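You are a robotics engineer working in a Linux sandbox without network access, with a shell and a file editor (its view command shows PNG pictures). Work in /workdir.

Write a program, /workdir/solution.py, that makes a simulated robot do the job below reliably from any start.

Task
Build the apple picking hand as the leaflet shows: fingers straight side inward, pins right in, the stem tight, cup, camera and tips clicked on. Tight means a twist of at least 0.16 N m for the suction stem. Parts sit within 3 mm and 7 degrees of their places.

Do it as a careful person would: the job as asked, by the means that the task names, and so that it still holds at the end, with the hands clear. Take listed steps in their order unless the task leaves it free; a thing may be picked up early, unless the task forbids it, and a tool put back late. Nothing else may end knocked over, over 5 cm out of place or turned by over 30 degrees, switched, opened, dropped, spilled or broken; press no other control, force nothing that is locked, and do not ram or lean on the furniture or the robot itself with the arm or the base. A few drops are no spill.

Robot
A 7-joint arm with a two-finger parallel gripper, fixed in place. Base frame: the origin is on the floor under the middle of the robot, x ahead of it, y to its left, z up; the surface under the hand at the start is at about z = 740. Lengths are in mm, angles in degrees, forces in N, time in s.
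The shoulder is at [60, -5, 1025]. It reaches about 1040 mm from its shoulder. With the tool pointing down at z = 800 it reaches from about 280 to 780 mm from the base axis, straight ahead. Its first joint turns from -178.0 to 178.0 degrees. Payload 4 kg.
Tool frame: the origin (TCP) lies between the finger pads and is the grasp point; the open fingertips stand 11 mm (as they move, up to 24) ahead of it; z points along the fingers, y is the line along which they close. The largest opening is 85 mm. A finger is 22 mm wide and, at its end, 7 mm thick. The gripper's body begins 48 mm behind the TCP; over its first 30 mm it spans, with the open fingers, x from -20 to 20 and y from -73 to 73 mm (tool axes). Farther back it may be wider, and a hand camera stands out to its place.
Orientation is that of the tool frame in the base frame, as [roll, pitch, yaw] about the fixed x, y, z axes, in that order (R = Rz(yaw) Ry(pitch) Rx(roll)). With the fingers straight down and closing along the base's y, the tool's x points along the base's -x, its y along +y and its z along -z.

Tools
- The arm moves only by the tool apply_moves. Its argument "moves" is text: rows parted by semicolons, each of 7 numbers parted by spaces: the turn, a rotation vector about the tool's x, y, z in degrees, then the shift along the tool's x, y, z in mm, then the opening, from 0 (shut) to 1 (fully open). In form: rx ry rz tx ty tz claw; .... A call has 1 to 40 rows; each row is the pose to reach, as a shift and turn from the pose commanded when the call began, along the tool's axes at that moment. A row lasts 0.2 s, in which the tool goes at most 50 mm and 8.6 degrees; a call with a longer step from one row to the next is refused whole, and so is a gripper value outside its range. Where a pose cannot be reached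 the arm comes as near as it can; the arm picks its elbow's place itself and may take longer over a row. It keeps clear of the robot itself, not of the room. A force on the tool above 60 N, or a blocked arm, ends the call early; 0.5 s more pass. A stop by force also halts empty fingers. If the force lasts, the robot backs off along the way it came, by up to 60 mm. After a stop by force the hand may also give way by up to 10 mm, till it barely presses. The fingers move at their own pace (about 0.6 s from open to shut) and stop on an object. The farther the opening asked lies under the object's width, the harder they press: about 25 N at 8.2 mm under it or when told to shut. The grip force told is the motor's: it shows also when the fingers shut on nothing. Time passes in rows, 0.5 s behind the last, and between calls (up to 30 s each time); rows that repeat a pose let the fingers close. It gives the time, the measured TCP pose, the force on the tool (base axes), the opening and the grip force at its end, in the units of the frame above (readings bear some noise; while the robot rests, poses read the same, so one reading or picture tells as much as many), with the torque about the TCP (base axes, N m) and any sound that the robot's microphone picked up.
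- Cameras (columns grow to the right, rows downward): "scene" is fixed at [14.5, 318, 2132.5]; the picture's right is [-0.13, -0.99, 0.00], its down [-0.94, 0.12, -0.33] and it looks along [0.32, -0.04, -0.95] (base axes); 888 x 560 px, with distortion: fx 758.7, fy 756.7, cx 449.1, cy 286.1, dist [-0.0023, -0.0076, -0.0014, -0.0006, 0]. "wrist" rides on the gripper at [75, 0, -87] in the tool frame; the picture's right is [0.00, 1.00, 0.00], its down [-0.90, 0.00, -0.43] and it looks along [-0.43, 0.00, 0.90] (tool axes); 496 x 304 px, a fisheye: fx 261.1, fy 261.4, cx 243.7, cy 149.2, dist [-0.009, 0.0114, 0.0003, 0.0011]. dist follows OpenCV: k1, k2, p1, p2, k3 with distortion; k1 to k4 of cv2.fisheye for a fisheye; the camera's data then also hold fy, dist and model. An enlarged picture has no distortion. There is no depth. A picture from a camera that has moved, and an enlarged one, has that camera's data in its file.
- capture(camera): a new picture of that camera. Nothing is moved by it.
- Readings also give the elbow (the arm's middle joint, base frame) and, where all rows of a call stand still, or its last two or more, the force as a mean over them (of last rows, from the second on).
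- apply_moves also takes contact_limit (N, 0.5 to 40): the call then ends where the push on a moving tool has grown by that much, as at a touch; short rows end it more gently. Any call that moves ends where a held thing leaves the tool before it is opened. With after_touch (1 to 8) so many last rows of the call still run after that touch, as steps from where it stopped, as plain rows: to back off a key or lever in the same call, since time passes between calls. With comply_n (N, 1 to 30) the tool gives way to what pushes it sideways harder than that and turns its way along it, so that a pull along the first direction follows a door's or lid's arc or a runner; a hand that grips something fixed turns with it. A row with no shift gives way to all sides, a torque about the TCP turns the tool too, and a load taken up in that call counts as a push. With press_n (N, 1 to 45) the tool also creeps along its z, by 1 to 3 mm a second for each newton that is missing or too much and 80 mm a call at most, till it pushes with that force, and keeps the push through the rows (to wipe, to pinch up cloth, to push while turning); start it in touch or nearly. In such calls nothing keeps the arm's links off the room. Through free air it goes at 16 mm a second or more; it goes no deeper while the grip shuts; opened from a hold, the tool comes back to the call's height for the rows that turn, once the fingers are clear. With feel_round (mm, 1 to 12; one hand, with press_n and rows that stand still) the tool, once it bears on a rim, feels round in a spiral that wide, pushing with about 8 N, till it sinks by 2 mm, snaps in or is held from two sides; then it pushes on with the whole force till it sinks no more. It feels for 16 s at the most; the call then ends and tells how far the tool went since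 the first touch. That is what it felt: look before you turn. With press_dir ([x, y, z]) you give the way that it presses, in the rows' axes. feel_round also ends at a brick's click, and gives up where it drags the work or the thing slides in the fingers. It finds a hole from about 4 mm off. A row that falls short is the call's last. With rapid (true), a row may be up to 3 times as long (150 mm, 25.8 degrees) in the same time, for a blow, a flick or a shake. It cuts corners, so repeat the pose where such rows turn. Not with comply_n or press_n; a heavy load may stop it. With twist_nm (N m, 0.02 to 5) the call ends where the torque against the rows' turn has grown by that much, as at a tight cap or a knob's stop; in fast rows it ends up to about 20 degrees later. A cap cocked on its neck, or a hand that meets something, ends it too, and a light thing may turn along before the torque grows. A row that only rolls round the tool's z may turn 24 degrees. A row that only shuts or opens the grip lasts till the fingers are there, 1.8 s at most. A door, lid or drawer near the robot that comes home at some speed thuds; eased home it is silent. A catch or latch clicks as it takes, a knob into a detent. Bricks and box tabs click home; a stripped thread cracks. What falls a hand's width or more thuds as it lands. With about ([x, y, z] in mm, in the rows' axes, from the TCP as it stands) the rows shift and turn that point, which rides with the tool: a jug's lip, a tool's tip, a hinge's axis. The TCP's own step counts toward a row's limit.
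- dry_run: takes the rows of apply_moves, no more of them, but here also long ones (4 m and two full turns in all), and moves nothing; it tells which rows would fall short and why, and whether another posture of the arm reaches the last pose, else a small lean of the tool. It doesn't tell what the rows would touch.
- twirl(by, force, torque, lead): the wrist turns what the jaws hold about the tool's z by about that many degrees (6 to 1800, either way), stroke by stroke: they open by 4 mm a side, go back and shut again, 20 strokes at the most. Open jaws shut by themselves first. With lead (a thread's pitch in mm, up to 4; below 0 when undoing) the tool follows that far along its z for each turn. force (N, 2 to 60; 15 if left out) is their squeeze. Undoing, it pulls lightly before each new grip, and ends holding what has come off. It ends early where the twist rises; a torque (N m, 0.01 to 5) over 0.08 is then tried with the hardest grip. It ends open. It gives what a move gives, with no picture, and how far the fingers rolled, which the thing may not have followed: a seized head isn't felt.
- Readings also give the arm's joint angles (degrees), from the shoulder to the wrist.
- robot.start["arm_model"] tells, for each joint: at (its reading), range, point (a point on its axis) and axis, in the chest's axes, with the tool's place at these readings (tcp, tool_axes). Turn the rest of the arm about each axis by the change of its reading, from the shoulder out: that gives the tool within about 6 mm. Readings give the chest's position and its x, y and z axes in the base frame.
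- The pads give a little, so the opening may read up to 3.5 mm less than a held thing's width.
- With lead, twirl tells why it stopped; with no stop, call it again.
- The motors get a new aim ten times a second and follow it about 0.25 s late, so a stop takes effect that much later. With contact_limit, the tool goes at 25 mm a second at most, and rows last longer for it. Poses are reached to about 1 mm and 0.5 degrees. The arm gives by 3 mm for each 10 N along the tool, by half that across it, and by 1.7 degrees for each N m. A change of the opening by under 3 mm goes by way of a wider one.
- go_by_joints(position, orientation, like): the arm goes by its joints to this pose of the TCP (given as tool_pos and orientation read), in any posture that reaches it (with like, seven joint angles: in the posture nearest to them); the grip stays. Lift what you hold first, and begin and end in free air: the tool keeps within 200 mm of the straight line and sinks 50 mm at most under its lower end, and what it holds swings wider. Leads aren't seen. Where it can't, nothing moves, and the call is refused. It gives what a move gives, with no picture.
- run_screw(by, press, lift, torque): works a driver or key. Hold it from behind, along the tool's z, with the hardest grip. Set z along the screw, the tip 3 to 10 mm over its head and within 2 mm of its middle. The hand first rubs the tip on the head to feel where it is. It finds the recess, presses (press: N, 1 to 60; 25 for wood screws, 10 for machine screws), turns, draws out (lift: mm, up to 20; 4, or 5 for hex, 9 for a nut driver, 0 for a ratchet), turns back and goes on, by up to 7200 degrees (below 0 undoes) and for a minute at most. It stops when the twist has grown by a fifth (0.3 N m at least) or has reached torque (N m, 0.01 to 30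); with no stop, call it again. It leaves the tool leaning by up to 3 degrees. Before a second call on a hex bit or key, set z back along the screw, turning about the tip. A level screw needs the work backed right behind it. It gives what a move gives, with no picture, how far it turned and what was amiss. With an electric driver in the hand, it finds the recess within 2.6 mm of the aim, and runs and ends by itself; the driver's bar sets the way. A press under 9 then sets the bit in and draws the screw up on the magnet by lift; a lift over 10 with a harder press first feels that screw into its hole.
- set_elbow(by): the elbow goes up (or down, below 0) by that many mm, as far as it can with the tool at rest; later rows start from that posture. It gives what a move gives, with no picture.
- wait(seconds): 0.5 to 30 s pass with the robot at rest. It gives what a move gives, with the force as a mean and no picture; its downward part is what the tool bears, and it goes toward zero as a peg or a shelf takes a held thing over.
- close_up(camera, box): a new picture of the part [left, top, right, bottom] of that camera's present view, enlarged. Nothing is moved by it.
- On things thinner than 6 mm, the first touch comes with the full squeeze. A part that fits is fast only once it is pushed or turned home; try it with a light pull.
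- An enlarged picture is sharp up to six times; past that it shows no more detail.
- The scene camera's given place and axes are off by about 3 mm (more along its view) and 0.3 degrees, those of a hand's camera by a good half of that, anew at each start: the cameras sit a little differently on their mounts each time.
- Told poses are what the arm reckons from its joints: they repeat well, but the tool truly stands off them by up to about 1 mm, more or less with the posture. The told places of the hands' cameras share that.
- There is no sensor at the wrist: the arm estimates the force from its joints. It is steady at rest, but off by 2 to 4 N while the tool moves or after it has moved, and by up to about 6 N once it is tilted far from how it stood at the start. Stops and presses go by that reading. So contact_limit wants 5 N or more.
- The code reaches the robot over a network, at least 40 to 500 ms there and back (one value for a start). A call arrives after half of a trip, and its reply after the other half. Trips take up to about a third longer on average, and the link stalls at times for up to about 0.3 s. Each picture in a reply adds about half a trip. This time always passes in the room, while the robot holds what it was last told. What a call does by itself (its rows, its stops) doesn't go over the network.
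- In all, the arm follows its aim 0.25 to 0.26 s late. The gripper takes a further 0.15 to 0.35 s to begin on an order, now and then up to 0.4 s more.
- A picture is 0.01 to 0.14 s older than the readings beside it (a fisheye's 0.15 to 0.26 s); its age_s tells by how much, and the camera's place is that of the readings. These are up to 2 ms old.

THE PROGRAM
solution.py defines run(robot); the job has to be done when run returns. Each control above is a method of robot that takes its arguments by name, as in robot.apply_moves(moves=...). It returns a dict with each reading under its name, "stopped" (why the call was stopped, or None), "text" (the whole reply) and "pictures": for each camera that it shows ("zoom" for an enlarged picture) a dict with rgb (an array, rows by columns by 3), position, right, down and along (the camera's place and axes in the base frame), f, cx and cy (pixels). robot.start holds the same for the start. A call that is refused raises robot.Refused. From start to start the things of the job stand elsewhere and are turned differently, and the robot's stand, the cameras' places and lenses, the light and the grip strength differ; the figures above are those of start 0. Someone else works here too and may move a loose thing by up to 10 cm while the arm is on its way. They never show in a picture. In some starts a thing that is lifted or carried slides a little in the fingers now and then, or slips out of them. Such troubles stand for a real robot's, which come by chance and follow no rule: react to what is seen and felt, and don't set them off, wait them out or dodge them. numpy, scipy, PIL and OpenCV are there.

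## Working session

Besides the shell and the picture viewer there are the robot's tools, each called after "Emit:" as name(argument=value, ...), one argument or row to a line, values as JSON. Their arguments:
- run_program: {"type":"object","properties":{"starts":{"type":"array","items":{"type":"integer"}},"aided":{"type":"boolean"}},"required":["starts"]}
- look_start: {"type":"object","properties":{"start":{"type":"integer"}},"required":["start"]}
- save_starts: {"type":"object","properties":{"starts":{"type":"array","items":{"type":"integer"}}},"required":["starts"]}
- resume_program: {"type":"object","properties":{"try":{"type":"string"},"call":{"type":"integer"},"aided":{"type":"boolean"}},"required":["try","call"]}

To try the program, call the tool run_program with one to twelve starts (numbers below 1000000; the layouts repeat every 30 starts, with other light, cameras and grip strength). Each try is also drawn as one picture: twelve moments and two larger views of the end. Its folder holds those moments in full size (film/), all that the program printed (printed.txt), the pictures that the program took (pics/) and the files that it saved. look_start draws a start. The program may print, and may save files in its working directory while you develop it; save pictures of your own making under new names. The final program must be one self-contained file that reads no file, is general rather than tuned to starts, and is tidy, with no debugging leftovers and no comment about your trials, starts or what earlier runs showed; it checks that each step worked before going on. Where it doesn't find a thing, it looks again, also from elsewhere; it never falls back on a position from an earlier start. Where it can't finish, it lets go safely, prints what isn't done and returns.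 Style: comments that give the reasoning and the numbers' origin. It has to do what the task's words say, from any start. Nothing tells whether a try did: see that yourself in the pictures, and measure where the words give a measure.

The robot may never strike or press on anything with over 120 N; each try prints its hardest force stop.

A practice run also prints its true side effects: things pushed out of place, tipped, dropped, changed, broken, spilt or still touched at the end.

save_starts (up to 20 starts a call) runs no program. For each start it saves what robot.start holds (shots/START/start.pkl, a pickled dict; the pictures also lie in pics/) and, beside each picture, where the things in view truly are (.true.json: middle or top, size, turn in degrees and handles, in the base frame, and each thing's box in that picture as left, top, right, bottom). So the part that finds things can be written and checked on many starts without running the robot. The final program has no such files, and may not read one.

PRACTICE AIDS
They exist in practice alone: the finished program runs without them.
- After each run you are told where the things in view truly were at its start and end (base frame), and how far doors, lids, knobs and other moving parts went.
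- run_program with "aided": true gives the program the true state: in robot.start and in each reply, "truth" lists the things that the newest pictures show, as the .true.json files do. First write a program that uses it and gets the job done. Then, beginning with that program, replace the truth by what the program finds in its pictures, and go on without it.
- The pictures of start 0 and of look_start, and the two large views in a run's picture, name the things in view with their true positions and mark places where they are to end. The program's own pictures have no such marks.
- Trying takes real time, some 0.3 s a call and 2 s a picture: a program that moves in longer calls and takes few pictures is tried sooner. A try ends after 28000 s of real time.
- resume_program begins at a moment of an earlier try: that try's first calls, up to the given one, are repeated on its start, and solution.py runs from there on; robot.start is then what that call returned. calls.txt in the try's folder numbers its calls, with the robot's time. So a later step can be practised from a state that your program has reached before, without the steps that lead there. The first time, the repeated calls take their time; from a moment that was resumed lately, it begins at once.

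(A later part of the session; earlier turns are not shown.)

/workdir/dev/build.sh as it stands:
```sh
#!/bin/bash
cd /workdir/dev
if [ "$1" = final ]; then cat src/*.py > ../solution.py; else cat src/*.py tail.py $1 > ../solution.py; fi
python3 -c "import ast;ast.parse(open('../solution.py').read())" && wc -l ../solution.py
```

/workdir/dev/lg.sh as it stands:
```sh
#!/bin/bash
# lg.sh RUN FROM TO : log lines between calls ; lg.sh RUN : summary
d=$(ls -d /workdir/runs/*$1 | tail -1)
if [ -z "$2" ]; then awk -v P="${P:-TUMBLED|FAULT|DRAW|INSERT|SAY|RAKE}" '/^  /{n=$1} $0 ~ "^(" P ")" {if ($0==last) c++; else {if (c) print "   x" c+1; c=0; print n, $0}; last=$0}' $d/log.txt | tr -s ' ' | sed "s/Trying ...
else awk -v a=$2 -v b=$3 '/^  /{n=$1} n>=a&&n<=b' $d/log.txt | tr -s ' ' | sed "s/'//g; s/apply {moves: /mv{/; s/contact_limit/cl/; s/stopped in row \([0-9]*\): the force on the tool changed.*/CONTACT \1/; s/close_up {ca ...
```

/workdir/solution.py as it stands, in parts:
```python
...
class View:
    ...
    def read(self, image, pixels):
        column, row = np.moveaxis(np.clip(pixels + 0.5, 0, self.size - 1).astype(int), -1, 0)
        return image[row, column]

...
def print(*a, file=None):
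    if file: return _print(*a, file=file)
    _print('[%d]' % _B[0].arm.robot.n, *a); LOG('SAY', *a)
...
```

View /workdir/pics/m.png

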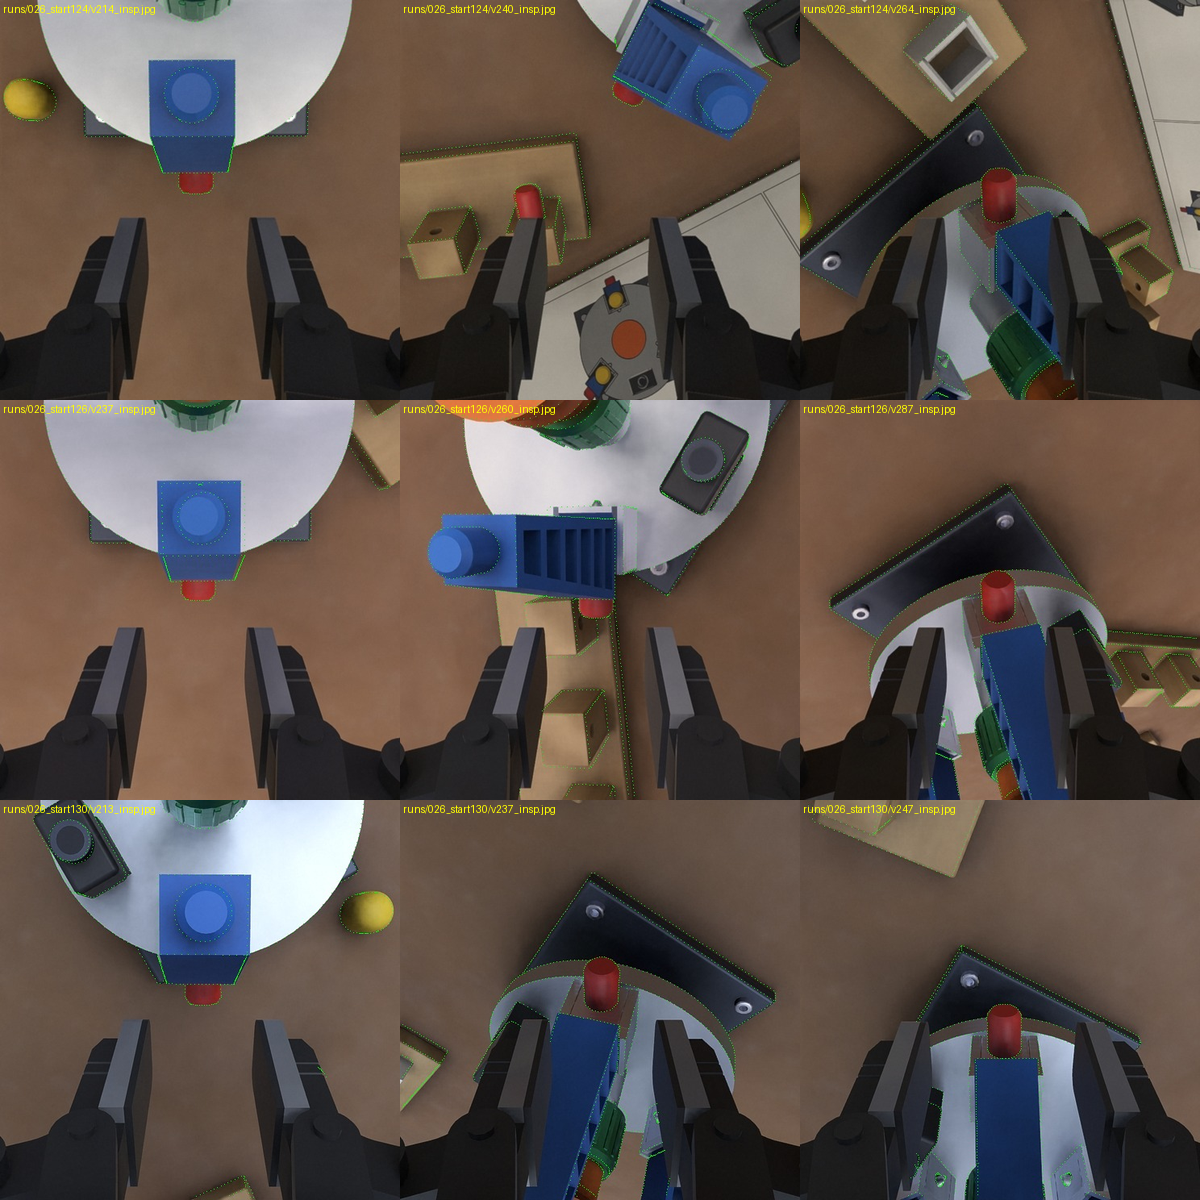

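Emit:
run_program(
  starts=[135,136,137,138,139,150,151,182,154,157,161,164],
)

```text
start 135: the program ran to its end; ended at 623 s after 300 calls; force stops 0; side effects: none; picture: runs/027_start135/film.png
truly, at the start (base frame, mm): picker finger middle [578.0, 467.0, 805.0], turned -92.0 degrees; locking pin middle [580.0, 118.0, 774.0], turned -89.0 degrees; picker finger middle [576.0, 417.0, 805.0], turned -92.0 degrees; locking pin middle [581.0, 68.0, 774.0], turned -89.0 degrees; picker finger middle [574.0, 367.0, 805.0], turned -92.0 degrees; locking pin middle [582.0, 18.0, 774.0], turned -89.0 degrees; air filter middle [375.0, 62.0, 753.0], turned -172.0 degrees; finger tip middle [501.0, 382.0, 752.0], turned 10.0 degrees; finger tip middle [359.0, 368.0, 752.0], turned -75.0 degrees; finger tip middle [508.0, 525.0, 752.0], turned 44.0 degrees; suction stem middle [452.0, 231.0, 758.0], turned 7.0 degrees; suction cup middle [476.0, 45.0, 759.0], turned 178.0 degrees; camera module middle [628.0, -175.0, 757.0], turned 180.0 degrees; finger holder middle [577.0, 423.0, 754.0], turned -92.0 degrees
truly, at the end (base frame, mm): picker finger middle [576.0, 256.0, 845.0], turned 60.0 degrees; locking pin middle [576.0, 257.0, 802.0], turned 150.0 degrees; picker finger middle [497.0, 210.0, 845.0], turned -180.0 degrees; locking pin middle [577.0, 164.0, 802.0], turned 31.0 degrees; picker finger middle [576.0, 165.0, 845.0], turned -60.0 degrees; locking pin middle [497.0, 210.0, 802.0], turned -89.0 degrees; finger tip middle [573.0, 171.0, 899.0], turned 10.0 degrees; finger tip middle [573.0, 250.0, 899.0], turned -75.0 degrees; finger tip middle [504.0, 210.0, 899.0], turned 45.0 degrees; suction cup middle [550.0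, 210.0, 861.0], turned 177.0 degrees; camera module middle [595.0, 211.0, 811.0], turned -90.0 degrees; pin holder middle [576.0, 69.0, 762.0], turned -89.0 degrees; finger holder middle [577.0, 423.0, 754.0], turned -92.0 degrees; leaflet middle [805.0, 290.0, 873.0], turned -83.0 degrees; camera holder middle [550.0, -120.0, 752.0], turned -90.0 degrees
[298] The hand is built.
[300] calls 300 sim 623.4 real 510

start 136: the program ran to its end; ended at 675 s after 304 calls; force stops 0; side effects: none; picture: runs/027_start136/film.png
truly, at the start (base frame, mm): picker finger middle [647.0, 319.0, 805.0], turned -103.0 degrees; locking pin middle [662.0, -152.0, 774.0], turned -88.0 degrees; picker finger middle [636.0, 270.0, 805.0], turned -103.0 degrees; locking pin middle [663.0, -202.0, 774.0], turned -88.0 degrees; picker finger middle [625.0, 221.0, 805.0], turned -103.0 degrees; locking pin middle [665.0, -252.0, 774.0], turned -88.0 degrees; air filter middle [424.0, -338.0, 753.0], turned 176.0 degrees; finger tip middle [606.0, 89.0, 752.0], turned -5.0 degrees; finger tip middle [435.0, 169.0, 752.0], turned -168.0 degrees; finger tip middle [562.0, 139.0, 752.0], turned 3.0 degrees; suction stem middle [591.0, -106.0, 758.0], turned -172.0 degrees; suction cup middle [575.0, -233.0, 759.0], turned 16.0 degrees; camera module middle [698.0, -28.0, 757.0], turned -140.0 degrees; pin holder middle [658.0, -202.0, 762.0], turned -88.0 degrees
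truly, at the end (base frame, mm): picker finger middle [626.0, 56.0, 845.0], turned 60.0 degrees; locking pin middle [547.0, 10.0, 802.0], turned -90.0 degrees; picker finger middle [547.0, 11.0, 845.0], turned -180.0 degrees; locking pin middle [626.0, 57.0, 802.0], turned 151.0 degrees; picker finger middle [626.0, -35.0, 845.0], turned -60.0 degrees; finger tip middle [623.0, -29.0, 899.0], turned -4.0 degrees; finger tip middle [623.0, 50.0, 899.0], turned 177.0 degrees; finger tip middle [554.0, 11.0, 899.0], turned -12.0 degrees; suction stem middle [600.0, 10.0, 835.0], turned -163.0 degrees; suction cup middle [600.0, 10.0, 861.0], turned 9.0 degrees; camera module middle [645.0, 10.0, 811.0], turned -91.0 degrees; leaflet middle [862.0, 53.0, 873.0], turned -95.0 degrees; pin holder middle [658.0, -202.0, 762.0], turned -88.0 degrees; finger holder middle [638.0, 277.0, 754.0], turned -103.0 degrees; camera holder middle [600.0, -320.0, 752.0], turned -90.0 degrees
[67] Trying again, since the suction cup is no longer where it was.
[302] The hand is built.
[304] calls 304 sim 675.0 real 547

start 137: the program ran to its end; ended at 658 s after 314 calls; force stops 0; side effects: none; picture: runs/027_start137/film.png
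truly, at the start (base frame, mm): picker finger middle [653.0, 350.0, 805.0], turned -96.0 degrees; locking pin middle [627.0, 48.0, 774.0], turned -86.0 degrees; picker finger middle [648.0, 300.0, 805.0], turned -96.0 degrees; locking pin middle [631.0, -2.0, 774.0], turned -86.0 degrees; picker finger middle [643.0, 251.0, 805.0], turned -96.0 degrees; locking pin middle [635.0, -52.0, 774.0], turned -86.0 degrees; air filter middle [528.0, 74.0, 753.0], turned 81.0 degrees; finger tip middle [479.0, 259.0, 752.0], turned -111.0 degrees; finger tip middle [558.0, 375.0, 752.0], turned -176.0 degrees; finger tip middle [481.0, 337.0, 752.0], turned 179.0 degrees; suction stem middle [553.0, -28.0, 758.0], turned 48.0 degrees; suction cup middle [482.0, -72.0, 759.0], turned 3.0 degrees; camera module middle [735.0, -139.0, 757.0], turned -94.0 degrees; finger holder middle [649.0, 307.0, 754.0], turned -96.0 degrees
truly, at the end (base frame, mm): picker finger middle [626.0, 206.0, 845.0], turned 60.0 degrees; locking pin middle [547.0, 161.0, 802.0], turned -90.0 degrees; picker finger middle [547.0, 160.0, 845.0], turned -180.0 degrees; locking pin middle [627.0, 114.0, 802.0], turned 30.0 degrees; picker finger middle [626.0, 115.0, 845.0], turned -60.0 degrees; locking pin middle [626.0, 207.0, 802.0], turned 151.0 degrees; finger tip middle [554.0, 160.0, 899.0], turned -111.0 degrees; finger tip middle [623.0, 121.0, 899.0], turned -175.0 degrees; finger tip middle [623.0, 200.0, 899.0], turned 179.0 degrees; suction stem middle [600.0, 160.0, 835.0], turned 28.0 degrees; suction cup middle [600.0, 160.0, 861.0], turned 3.0 degrees; camera module middle [645.0, 161.0, 812.0], turned -90.0 degrees; pin holder middle [626.0, -2.0, 762.0], turned -86.0 degrees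; leaflet middle [819.0, 235.0, 873.0], turned -91.0 degrees; finger holder middle [649.0, 306.0, 754.0], turned -96.0 degrees; camera holder middle [600.0, -170.0, 752.0], turned -90.0 degrees
[33] Trying again, since the suction stem is no longer where it was.
[312] The hand is built.
[314] calls 314 sim 657.8 real 515

start 138: the program ran to its end; ended at 697 s after 295 calls; force stops 0; side effects: none; picture: runs/027_start138/film.png
truly, at the start (base frame, mm): picker finger middle [610.0, 316.0, 805.0], turned -105.0 degrees; locking pin middle [628.0, -55.0, 774.0], turned -123.0 degrees; picker finger middle [597.0, 267.0, 805.0], turned -105.0 degrees; locking pin middle [601.0, -97.0, 774.0], turned -123.0 degrees; picker finger middle [585.0, 219.0, 805.0], turned -105.0 degrees; locking pin middle [573.0, -139.0, 774.0], turned -123.0 degrees; air filter middle [666.0, 85.0, 753.0], turned 40.0 degrees; finger tip middle [412.0, 126.0, 752.0], turned -129.0 degrees; finger tip middle [428.0, 257.0, 752.0], turned -86.0 degrees; finger tip middle [485.0, 318.0, 752.0], turned -117.0 degrees; suction stem middle [366.0, 61.0, 758.0], turned 5.0 degrees; suction cup middle [442.0, -243.0, 759.0], turned -22.0 degrees; camera module middle [496.0, -273.0, 757.0], turned -109.0 degrees; pin holder middle [597.0, -95.0, 762.0], turned -123.0 degrees; camera holder middle [550.0, -220.0, 752.0], turned -90.0 degrees
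truly, at the end (base frame, mm): picker finger middle [576.0, 156.0, 845.0], turned 60.0 degrees; locking pin middle [577.0, 156.0, 802.0], turned 150.0 degrees; picker finger middle [497.0, 110.0, 845.0], turned 180.0 degrees; locking pin middle [576.0, 64.0, 802.0], turned 30.0 degrees; picker finger middle [576.0, 65.0, 845.0], turned -60.0 degrees; locking pin middle [497.0, 110.0, 802.0], turned -90.0 degrees; finger tip middle [573.0, 150.0, 899.0], turned -130.0 degrees; finger tip middle [573.0, 70.0, 899.0], turned -87.0 degrees; finger tip middle [504.0, 110.0, 899.0], turned -117.0 degrees; suction stem middle [550.0, 110.0, 835.0], turned 12.0 degrees; suction cup middle [550.0, 110.0, 861.0], turned -22.0 degrees; camera module middle [595.0, 110.0, 811.0], turned -90.0 degrees; finger holder middle [599.0, 274.0, 754.0], turned -105.0 degrees; pin holder middle [597.0, -95.0, 762.0], turned -123.0 degrees; leaflet middle [811.0, 194.0, 873.0], turned -85.0 degrees; camera holder middle [550.0, -220.0, 752.0], turned -90.0 degrees
[293] The hand is built.
[295] calls 295 sim 696.9 real 524

start 139: the program ran to its end; ended at 742 s after 312 calls; force stops 0; side effects: none; picture: runs/027_start139/film.png
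truly, at the start (base frame, mm): picker finger middle [695.0, 335.0, 805.0], turned -97.0 degrees; locking pin middle [671.0, 19.0, 774.0], turned -67.0 degrees; picker finger middle [689.0, 285.0, 805.0], turned -97.0 degrees; locking pin middle [690.0, -27.0, 774.0], turned -67.0 degrees; picker finger middle [682.0, 236.0, 805.0], turned -97.0 degrees; locking pin middle [710.0, -73.0, 774.0], turned -67.0 degrees; air filter middle [547.0, 91.0, 753.0], turned -7.0 degrees; finger tip middle [410.0, 186.0, 752.0], turned -43.0 degrees; finger tip middle [433.0, 273.0, 752.0], turned 20.0 degrees; finger tip middle [642.0, 437.0, 752.0], turned 163.0 degrees; suction stem middle [537.0, 44.0, 758.0], turned -103.0 degrees; suction cup middle [479.0, -170.0, 759.0], turned 0.0 degrees; camera module middle [634.0, -238.0, 757.0], turned 114.0 degrees; camera holder middle [600.0, -170.0, 752.0], turned -90.0 degrees; pin holder middle [686.0, -29.0, 762.0], turned -67.0 degrees
truly, at the end (base frame, mm): picker finger middle [626.0, 205.0, 845.0], turned 60.0 degrees; locking pin middle [547.0, 161.0, 802.0], turned -90.0 degrees; picker finger middle [547.0, 160.0, 845.0], turned -180.0 degrees; picker finger middle [626.0, 115.0, 845.0], turned -60.0 degrees; locking pin middle [627.0, 206.0, 802.0], turned 150.0 degrees; finger tip middle [623.0, 200.0, 899.0], turned -44.0 degrees; finger tip middle [623.0, 120.0, 899.0], turned 21.0 degrees; finger tip middle [554.0, 160.0, 899.0], turned 163.0 degrees; suction stem middle [600.0, 160.0, 835.0], turned -95.0 degrees; suction cup middle [600.0, 160.0, 861.0], turned 0.0 degrees; camera module middle [645.0, 161.0, 811.0], turned 90.0 degrees; finger holder middle [690.0, 292.0, 754.0], turned -97.0 degrees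; pin holder middle [685.0, -28.0, 762.0], turned -67.0 degrees; leaflet middle [879.0, 279.0, 873.0], turned -93.0 degrees
[310] The hand is built.
[312] calls 312 sim 742.2 real 570

start 150: the program ran to its end; ended at 654 s after 299 calls; force stops 0; side effects: none; picture: runs/027_start150/film.png
truly, at the start (base frame, mm): picker finger middle [519.0, 498.0, 805.0], turned -92.0 degrees; locking pin middle [586.0, 164.0, 774.0], turned -61.0 degrees; picker finger middle [517.0, 448.0, 805.0], turned -92.0 degrees; locking pin middle [610.0, 120.0, 774.0], turned -61.0 degrees; picker finger middle [515.0, 398.0, 805.0], turned -92.0 degrees; locking pin middle [634.0, 76.0, 774.0], turned -61.0 degrees; air filter middle [492.0, -91.0, 753.0], turned -81.0 degrees; finger tip middle [455.0, 357.0, 752.0], turned 74.0 degrees; finger tip middle [349.0, 472.0, 752.0], turned 50.0 degrees; finger tip middle [444.0, 593.0, 752.0], turned 154.0 degrees; suction stem middle [476.0, 182.0, 758.0], turned 55.0 degrees; suction cup middle [452.0, 13.0, 759.0], turned 34.0 degrees; camera module middle [615.0, -27.0, 757.0], turned 41.0 degrees; finger holder middle [518.0, 454.0, 754.0], turned -92.0 degrees; pin holder middle [606.0, 118.0, 762.0], turned -61.0 degrees
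truly, at the end (base frame, mm): picker finger middle [576.0, 356.0, 845.0], turned 60.0 degrees; locking pin middle [497.0, 311.0, 802.0], turned -90.0 degrees; picker finger middle [497.0, 310.0, 845.0], turned 180.0 degrees; locking pin middle [577.0, 264.0, 802.0], turned 30.0 degrees; picker finger middle [576.0, 265.0, 845.0], turned -60.0 degrees; locking pin middle [576.0, 357.0, 802.0], turned 152.0 degrees; finger tip middle [573.0, 271.0, 899.0], turned 75.0 degrees; finger tip middle [504.0, 310.0, 899.0], turned 50.0 degrees; finger tip middle [573.0, 350.0, 899.0], turned 154.0 degrees; suction stem middle [550.0, 310.0, 835.0], turned 55.0 degrees; suction cup middle [550.0, 310.0, 861.0], turned 34.0 degrees; camera module middle [595.0, 311.0, 811.0], turned 90.0 degrees; finger holder middle [518.0, 454.0, 754.0], turned -92.0 degrees; leaflet middle [794.0, 180.0, 873.0], turned -93.0 degrees; pin holder middle [606.0, 118.0, 762.0], turned -61.0 degrees
[297] The hand is built.
[299] calls 299 sim 653.8 real 508

start 151: the program ran to its end; ended at 739 s after 327 calls; force stops 0; side effects: none; picture: runs/027_start151/film.png
truly, at the start (base frame, mm): picker finger middle [745.0, 477.0, 805.0], turned -121.0 degrees; locking pin middle [708.0, 101.0, 774.0], turned -90.0 degrees; picker finger middle [720.0, 434.0, 805.0], turned -121.0 degrees; locking pin middle [708.0, 51.0, 774.0], turned -90.0 degrees; picker finger middle [694.0, 391.0, 805.0], turned -121.0 degrees; locking pin middle [708.0, 1.0, 774.0], turned -90.0 degrees; air filter middle [588.0, -69.0, 753.0], turned 170.0 degrees; finger tip middle [561.0, 213.0, 752.0], turned 62.0 degrees; finger tip middle [436.0, 259.0, 752.0], turned 105.0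 degrees; finger tip middle [588.0, 458.0, 752.0], turned -95.0 degrees; suction stem middle [479.0, 128.0, 758.0], turned -105.0 degrees; suction cup middle [558.0, 65.0, 759.0], turned -101.0 degrees; camera module middle [767.0, 106.0, 757.0], turned -29.0 degrees
truly, at the end (base frame, mm): picker finger middle [597.0, 210.0, 845.0], turned 180.0 degrees; picker finger middle [676.0, 165.0, 845.0], turned -60.0 degrees; locking pin middle [677.0, 164.0, 802.0], turned 30.0 degrees; picker finger middle [676.0, 256.0, 845.0], turned 60.0 degrees; locking pin middle [597.0, 211.0, 802.0], turned -90.0 degrees; finger tip middle [673.0, 250.0, 899.0], turned 62.0 degrees; finger tip middle [604.0, 210.0, 899.0], turned 105.0 degrees; finger tip middle [673.0, 171.0, 899.0], turned -125.0 degrees; suction stem middle [650.0, 210.0, 835.0], turned -99.0 degrees; suction cup middle [650.0, 210.0, 861.0], turned -101.0 degrees; camera module middle [695.0, 211.0, 811.0], turned 90.0 degrees; pin holder middle [703.0, 52.0, 762.0], turned -90.0 degrees; leaflet middle [914.0, 211.0, 873.0], turned -91.0 degrees; finger holder middle [723.0, 440.0, 754.0], turned -121.0 degrees; camera holder middle [650.0, -120.0, 752.0], turned -90.0 degrees
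[325] The hand is built.
[327] calls 327 sim 739.0 real 544

start 182: the program ran to its end; ended at 643 s after 300 calls; force stops 0; side effects: none; picture: runs/027_start182/film.png
truly, at the start (base frame, mm): picker finger middle [602.0, 525.0, 805.0], turned -91.0 degrees; locking pin middle [635.0, 120.0, 774.0], turned -94.0 degrees; picker finger middle [601.0, 475.0, 805.0], turned -91.0 degrees; locking pin middle [631.0, 71.0, 774.0], turned -94.0 degrees; picker finger middle [600.0, 425.0, 805.0], turned -91.0 degrees; locking pin middle [627.0, 21.0, 774.0], turned -94.0 degrees; air filter middle [662.0, 267.0, 753.0], turned 174.0 degrees; finger tip middle [482.0, 255.0, 752.0], turned 5.0 degrees; finger tip middle [424.0, 339.0, 752.0], turned 79.0 degrees; finger tip middle [540.0, 563.0, 752.0], turned -104.0 degrees; suction stem middle [525.0, 131.0, 758.0], turned 95.0 degrees; suction cup middle [376.0, -8.0, 759.0], turned 108.0 degrees; camera module middle [462.0, 75.0, 757.0], turned -109.0 degrees; camera holder middle [600.0, -120.0, 752.0], turned -90.0 degrees; pin holder middle [627.0, 71.0, 762.0], turned -94.0 degrees
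truly, at the end (base frame, mm): picker finger middle [626.0, 256.0, 845.0], turned 60.0 degrees; locking pin middle [627.0, 256.0, 802.0], turned 150.0 degrees; picker finger middle [547.0, 210.0, 845.0], turned 180.0 degrees; locking pin middle [547.0, 210.0, 802.0], turned -90.0 degrees; picker finger middle [626.0, 165.0, 845.0], turned -60.0 degrees; locking pin middle [627.0, 164.0, 802.0], turned 31.0 degrees; finger tip middle [554.0, 210.0, 899.0], turned 4.0 degrees; finger tip middle [623.0, 171.0, 899.0], turned 79.0 degrees; finger tip middle [623.0, 250.0, 899.0], turned -103.0 degrees; suction stem middle [600.0, 210.0, 835.0], turned 98.0 degrees; suction cup middle [600.0, 210.0, 861.0], turned 108.0 degrees; camera module middle [645.0, 211.0, 811.0], turned -90.0 degrees; leaflet middle [828.0, 317.0, 873.0], turned -87.0 degrees; pin holder middle [627.0, 72.0, 762.0], turned -94.0 degrees; finger holder middle [601.0, 482.0, 754.0], turned -91.0 degrees
[298] The hand is built.
[300] calls 300 sim 643.4 real 518

start 154: the program ran to its end; ended at 712 s after 325 calls; force stops 0; side effects: none; picture: runs/027_start154/film.png
truly, at the start (base frame, mm): picker finger middle [699.0, 395.0, 805.0], turned -86.0 degrees; locking pin middle [724.0, 68.0, 774.0], turned -117.0 degrees; picker finger middle [702.0, 345.0, 805.0], turned -86.0 degrees; locking pin middle [702.0, 23.0, 774.0], turned -117.0 degrees; picker finger middle [706.0, 296.0, 805.0], turned -86.0 degrees; locking pin middle [679.0, -21.0, 774.0], turned -117.0 degrees; air filter middle [578.0, 137.0, 753.0], turned -164.0 degrees; finger tip middle [613.0, 290.0, 752.0], turned -177.0 degrees; finger tip middle [586.0, 338.0, 752.0], turned -164.0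 degrees; finger tip middle [550.0, 517.0, 752.0], turned 90.0 degrees; suction stem middle [506.0, 185.0, 758.0], turned 79.0 degrees; suction cup middle [464.0, 6.0, 759.0], turned 85.0 degrees; camera module middle [754.0, -137.0, 757.0], turned -14.0 degrees
truly, at the end (base frame, mm): picker finger middle [597.0, 210.0, 845.0], turned 180.0 degrees; locking pin middle [677.0, 257.0, 802.0], turned 149.0 degrees; picker finger middle [676.0, 165.0, 845.0], turned -60.0 degrees; locking pin middle [677.0, 164.0, 802.0], turned 29.0 degrees; picker finger middle [676.0, 256.0, 845.0], turned 60.0 degrees; locking pin middle [597.0, 210.0, 802.0], turned -90.0 degrees; finger tip middle [673.0, 171.0, 899.0], turned -177.0 degrees; finger tip middle [604.0, 210.0, 899.0], turned -164.0 degrees; finger tip middle [673.0, 250.0, 899.0], turned 59.0 degrees; suction stem middle [650.0, 210.0, 835.0], turned 86.0 degrees; suction cup middle [650.0, 210.0, 861.0], turned 85.0 degrees; camera module middle [695.0, 211.0, 811.0], turned 90.0 degrees; finger holder middle [702.0, 352.0, 754.0], turned -86.0 degrees; leaflet middle [881.0, 171.0, 873.0], turned -92.0 degrees; pin holder middle [697.0, 25.0, 762.0], turned -117.0 degrees
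[323] The hand is built.
[325] calls 325 sim 712.1 real 551

start 157: the program ran to its end; ended at 627 s after 297 calls; force stops 0; side effects: none; picture: runs/027_start157/film.png
truly, at the start (base frame, mm): picker finger middle [717.0, 243.0, 805.0], turned -65.0 degrees; locking pin middle [695.0, -102.0, 774.0], turned -84.0 degrees; picker finger middle [738.0, 198.0, 805.0], turned -65.0 degrees; locking pin middle [700.0, -151.0, 774.0], turned -84.0 degrees; picker finger middle [759.0, 153.0, 805.0], turned -65.0 degrees; locking pin middle [706.0, -201.0, 774.0], turned -84.0 degrees; air filter middle [661.0, -18.0, 753.0], turned -83.0 degrees; finger tip middle [570.0, 223.0, 752.0], turned 123.0 degrees; finger tip middle [508.0, 119.0, 752.0], turned -90.0 degrees; finger tip middle [573.0, 150.0, 752.0], turned -47.0 degrees; suction stem middle [738.0, 28.0, 758.0], turned -90.0 degrees; suction cup middle [615.0, -121.0, 759.0], turned -80.0 degrees; camera module middle [549.0, -34.0, 757.0], turned 43.0 degrees
truly, at the end (base frame, mm): picker finger middle [676.0, 15.0, 845.0], turned -60.0 degrees; locking pin middle [597.0, 60.0, 802.0], turned -89.0 degrees; picker finger middle [597.0, 60.0, 845.0], turned -180.0 degrees; locking pin middle [676.0, 14.0, 802.0], turned 29.0 degrees; picker finger middle [676.0, 105.0, 845.0], turned 60.0 degrees; locking pin middle [677.0, 107.0, 802.0], turned 151.0 degrees; finger tip middle [673.0, 20.0, 899.0], turned 123.0 degrees; finger tip middle [604.0, 60.0, 899.0], turned -91.0 degrees; finger tip middle [673.0, 100.0, 899.0], turned -47.0 degrees; suction stem middle [650.0, 60.0, 835.0], turned -77.0 degrees; suction cup middle [650.0, 60.0, 861.0], turned -51.0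 degrees; camera module middle [695.0, 60.0, 811.0], turned 90.0 degrees; leaflet middle [924.0, 55.0, 873.0], turned -93.0 degrees; pin holder middle [695.0, -152.0, 762.0], turned -84.0 degrees; finger holder middle [735.0, 204.0, 754.0], turned -65.0 degrees; camera holder middle [650.0, -270.0, 752.0], turned -90.0 degrees
[295] The hand is built.
[297] calls 297 sim 627.2 real 498

start 161: the program ran to its end; ended at 684 s after 331 calls; force stops 0; side effects: none; picture: runs/027_start161/film.png
truly, at the start (base frame, mm): picker finger middle [626.0, 495.0, 805.0], turned -76.0 degrees; locking pin middle [644.0, 60.0, 774.0], turned -92.0 degrees; picker finger middle [638.0, 447.0, 805.0], turned -76.0 degrees; locking pin middle [642.0, 10.0, 774.0], turned -92.0 degrees; picker finger middle [651.0, 398.0, 805.0], turned -76.0 degrees; locking pin middle [640.0, -40.0, 774.0], turned -92.0 degrees; air filter middle [650.0, 123.0, 753.0], turned 68.0 degrees; finger tip middle [556.0, 133.0, 752.0], turned -77.0 degrees; finger tip middle [633.0, 325.0, 752.0], turned -3.0 degrees; finger tip middle [407.0, 341.0, 752.0], turned -124.0 degrees; suction stem middle [464.0, 109.0, 758.0], turned 176.0 degrees; suction cup middle [529.0, -49.0, 759.0], turned -86.0 degrees; camera module middle [486.0, 54.0, 757.0], turned 1.0 degrees; camera holder middle [600.0, -120.0, 752.0], turned -90.0 degrees; pin holder middle [637.0, 11.0, 762.0], turned -92.0 degrees
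truly, at the end (base frame, mm): picker finger middle [548.0, 210.0, 845.0], turned 180.0 degrees; locking pin middle [627.0, 256.0, 802.0], turned 150.0 degrees; picker finger middle [626.0, 255.0, 845.0], turned 60.0 degrees; locking pin middle [547.0, 210.0, 802.0], turned -90.0 degrees; picker finger middle [626.0, 165.0, 845.0], turned -60.0 degrees; locking pin middle [626.0, 164.0, 802.0], turned 30.0 degrees; finger tip middle [554.0, 210.0, 899.0], turned -63.0 degrees; finger tip middle [623.0, 250.0, 899.0], turned -3.0 degrees; finger tip middle [623.0, 170.0, 899.0], turned -123.0 degrees; suction stem middle [600.0, 210.0, 835.0], turned 177.0 degrees; suction cup middle [600.0, 210.0, 861.0], turned -88.0 degrees; camera module middle [645.0, 210.0, 811.0], turned 90.0 degrees; leaflet middle [814.0, 182.0, 873.0], turned -85.0 degrees; finger holder middle [637.0, 453.0, 754.0], turned -76.0 degrees; pin holder middle [637.0, 11.0, 762.0], turned -92.0 degrees
[64] Trying again, since the suction cup is no longer where it was.
[329] The hand is built.
[331] calls 331 sim 683.8 real 546

start 164: the program ran to its end; ended at 714 s after 296 calls; force stops 0; side effects: none; picture: runs/027_start164/film.png
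truly, at the start (base frame, mm): picker finger middle [697.0, 412.0, 805.0], turned -99.0 degrees; locking pin middle [595.0, 4.0, 774.0], turned -68.0 degrees; picker finger middle [689.0, 363.0, 805.0], turned -99.0 degrees; locking pin middle [613.0, -42.0, 774.0], turned -68.0 degrees; picker finger middle [681.0, 314.0, 805.0], turned -99.0 degrees; locking pin middle [632.0, -88.0, 774.0], turned -68.0 degrees; air filter middle [692.0, 36.0, 753.0], turned 173.0 degrees; finger tip middle [425.0, 219.0, 752.0], turned -6.0 degrees; finger tip middle [441.0, 271.0, 752.0], turned 7.0 degrees; finger tip middle [415.0, 322.0, 752.0], turned 63.0 degrees; suction stem middle [481.0, -24.0, 758.0], turned 29.0 degrees; suction cup middle [483.0, -116.0, 759.0], turned 130.0 degrees; camera module middle [705.0, -33.0, 757.0], turned 106.0 degrees; camera holder middle [600.0, -220.0, 752.0], turned -90.0 degrees; pin holder middle [609.0, -44.0, 762.0], turned -68.0 degrees
truly, at the end (base frame, mm): picker finger middle [626.0, 155.0, 845.0], turned 60.0 degrees; locking pin middle [627.0, 64.0, 802.0], turned 30.0 degrees; picker finger middle [547.0, 110.0, 845.0], turned -180.0 degrees; picker finger middle [626.0, 65.0, 845.0], turned -60.0 degrees; locking pin middle [627.0, 156.0, 802.0], turned 150.0 degrees; finger tip middle [554.0, 110.0, 899.0], turned -6.0 degrees; finger tip middle [623.0, 70.0, 899.0], turned 7.0 degrees; finger tip middle [623.0, 150.0, 899.0], turned 64.0 degrees; suction stem middle [600.0, 110.0, 835.0], turned 52.0 degrees; suction cup middle [600.0, 110.0, 861.0], turned 130.0 degrees; camera module middle [645.0, 111.0, 811.0], turned 90.0 degrees; pin holder middle [609.0, -44.0, 762.0], turned -68.0 degrees; leaflet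 middle [914.0, 130.0, 873.0], turned -90.0 degrees; finger holder middle [690.0, 369.0, 754.0], turned -99.0 degrees
[294] The hand is built.
[296] calls 296 sim 713.5 real 525
```

```bash
cd /workdir/dev; for s in 136 139 151 164; do echo -n "$s: "; P="INSPECT pin" ./lg.sh 027_start$s | cut -d' ' -f4- | tr '\n' ';'; echo; done; P="INSPECT suction stem" ./lg.sh 027_start135; grep -l "rose to the torque" ../runs/027_*/log.txt | wc -l
cp -r src src_027; ./build.sh final; cd ..; python3 -m pyflakes solution.py 2>&1 | head; awk 'length>120' solution.py | wc -l; grep -n "open(\|pickle\|truth\|imwrite\|import \|print(" solution.py; grep -niE "(#|\"\"\").*\b(trial|trials|debug|todo|earlier|run [0-9]|start [0-9]|starts|layout|practice)\b" solution.py
python3 - <<'E'
import ast,re,collections
s=open('/workdir/solution.py').read(); t=ast.parse(s)
names=[n.name for n in ast.walk(t) if isinstance(n,(ast.FunctionDef,ast.ClassDef))]+[x.id for n in t.body if isinstance(n,ast.Assign) for tg in n.targets for x in ast.walk(tg) if isinstance(x,ast.Name)]
print('unused:',[n for n in set(names) if len(re.findall(r'\b%s\b'%n,s))<2])
attrs=collections.Counter((n.attr,type(n.ctx).__name__) for n in ast.walk(t) if isinstance(n,ast.Attribute))
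print('attrs never read:',[a for (a,c) in attrs if c=='Store' and not attrs[(a,'Load')]])
E
```

```text
136: [0.33 0.34] match 0.93;[0.18 2.02] match 0.81;[0.45 0.97] match 0.52;
139: [0.42 0.87] match 0.97;[0.28 1.1 ] match 0.92;[1.55 0.7 ] match 1.00;[0.92 0.72] match 1.00;
151: [0.23 2.18] match 1.00;[-0.01 0.76] match 0.89;[0.88 1.58] match 0.82;
164: [0.15 0.41] match 0.98;[0.37 0.98] match 0.97;[0.43 0.27] match 1.00;
47 INSPECT suction stem [6.78 0.95] match 0.97
58 INSPECT suction stem [0.94 0.99] match 0.98
12
2159 ../solution.py
python3.13: No module named pyflakes
0
8:import collections
9:import contextlib
10:import functools
11:import itertools
13:import cv2
14:import numpy as np
15:from scipy.spatial import ConvexHull
16:from scipy.spatial.transform import Rotation
2126:                print(f'Trying again, since {trouble}.')
2155:        print('The hand is built.')
2158:        print(f'Gave up, since {reason}. Not done: {left}.')
unused: ['run']
attrs never read: []
```

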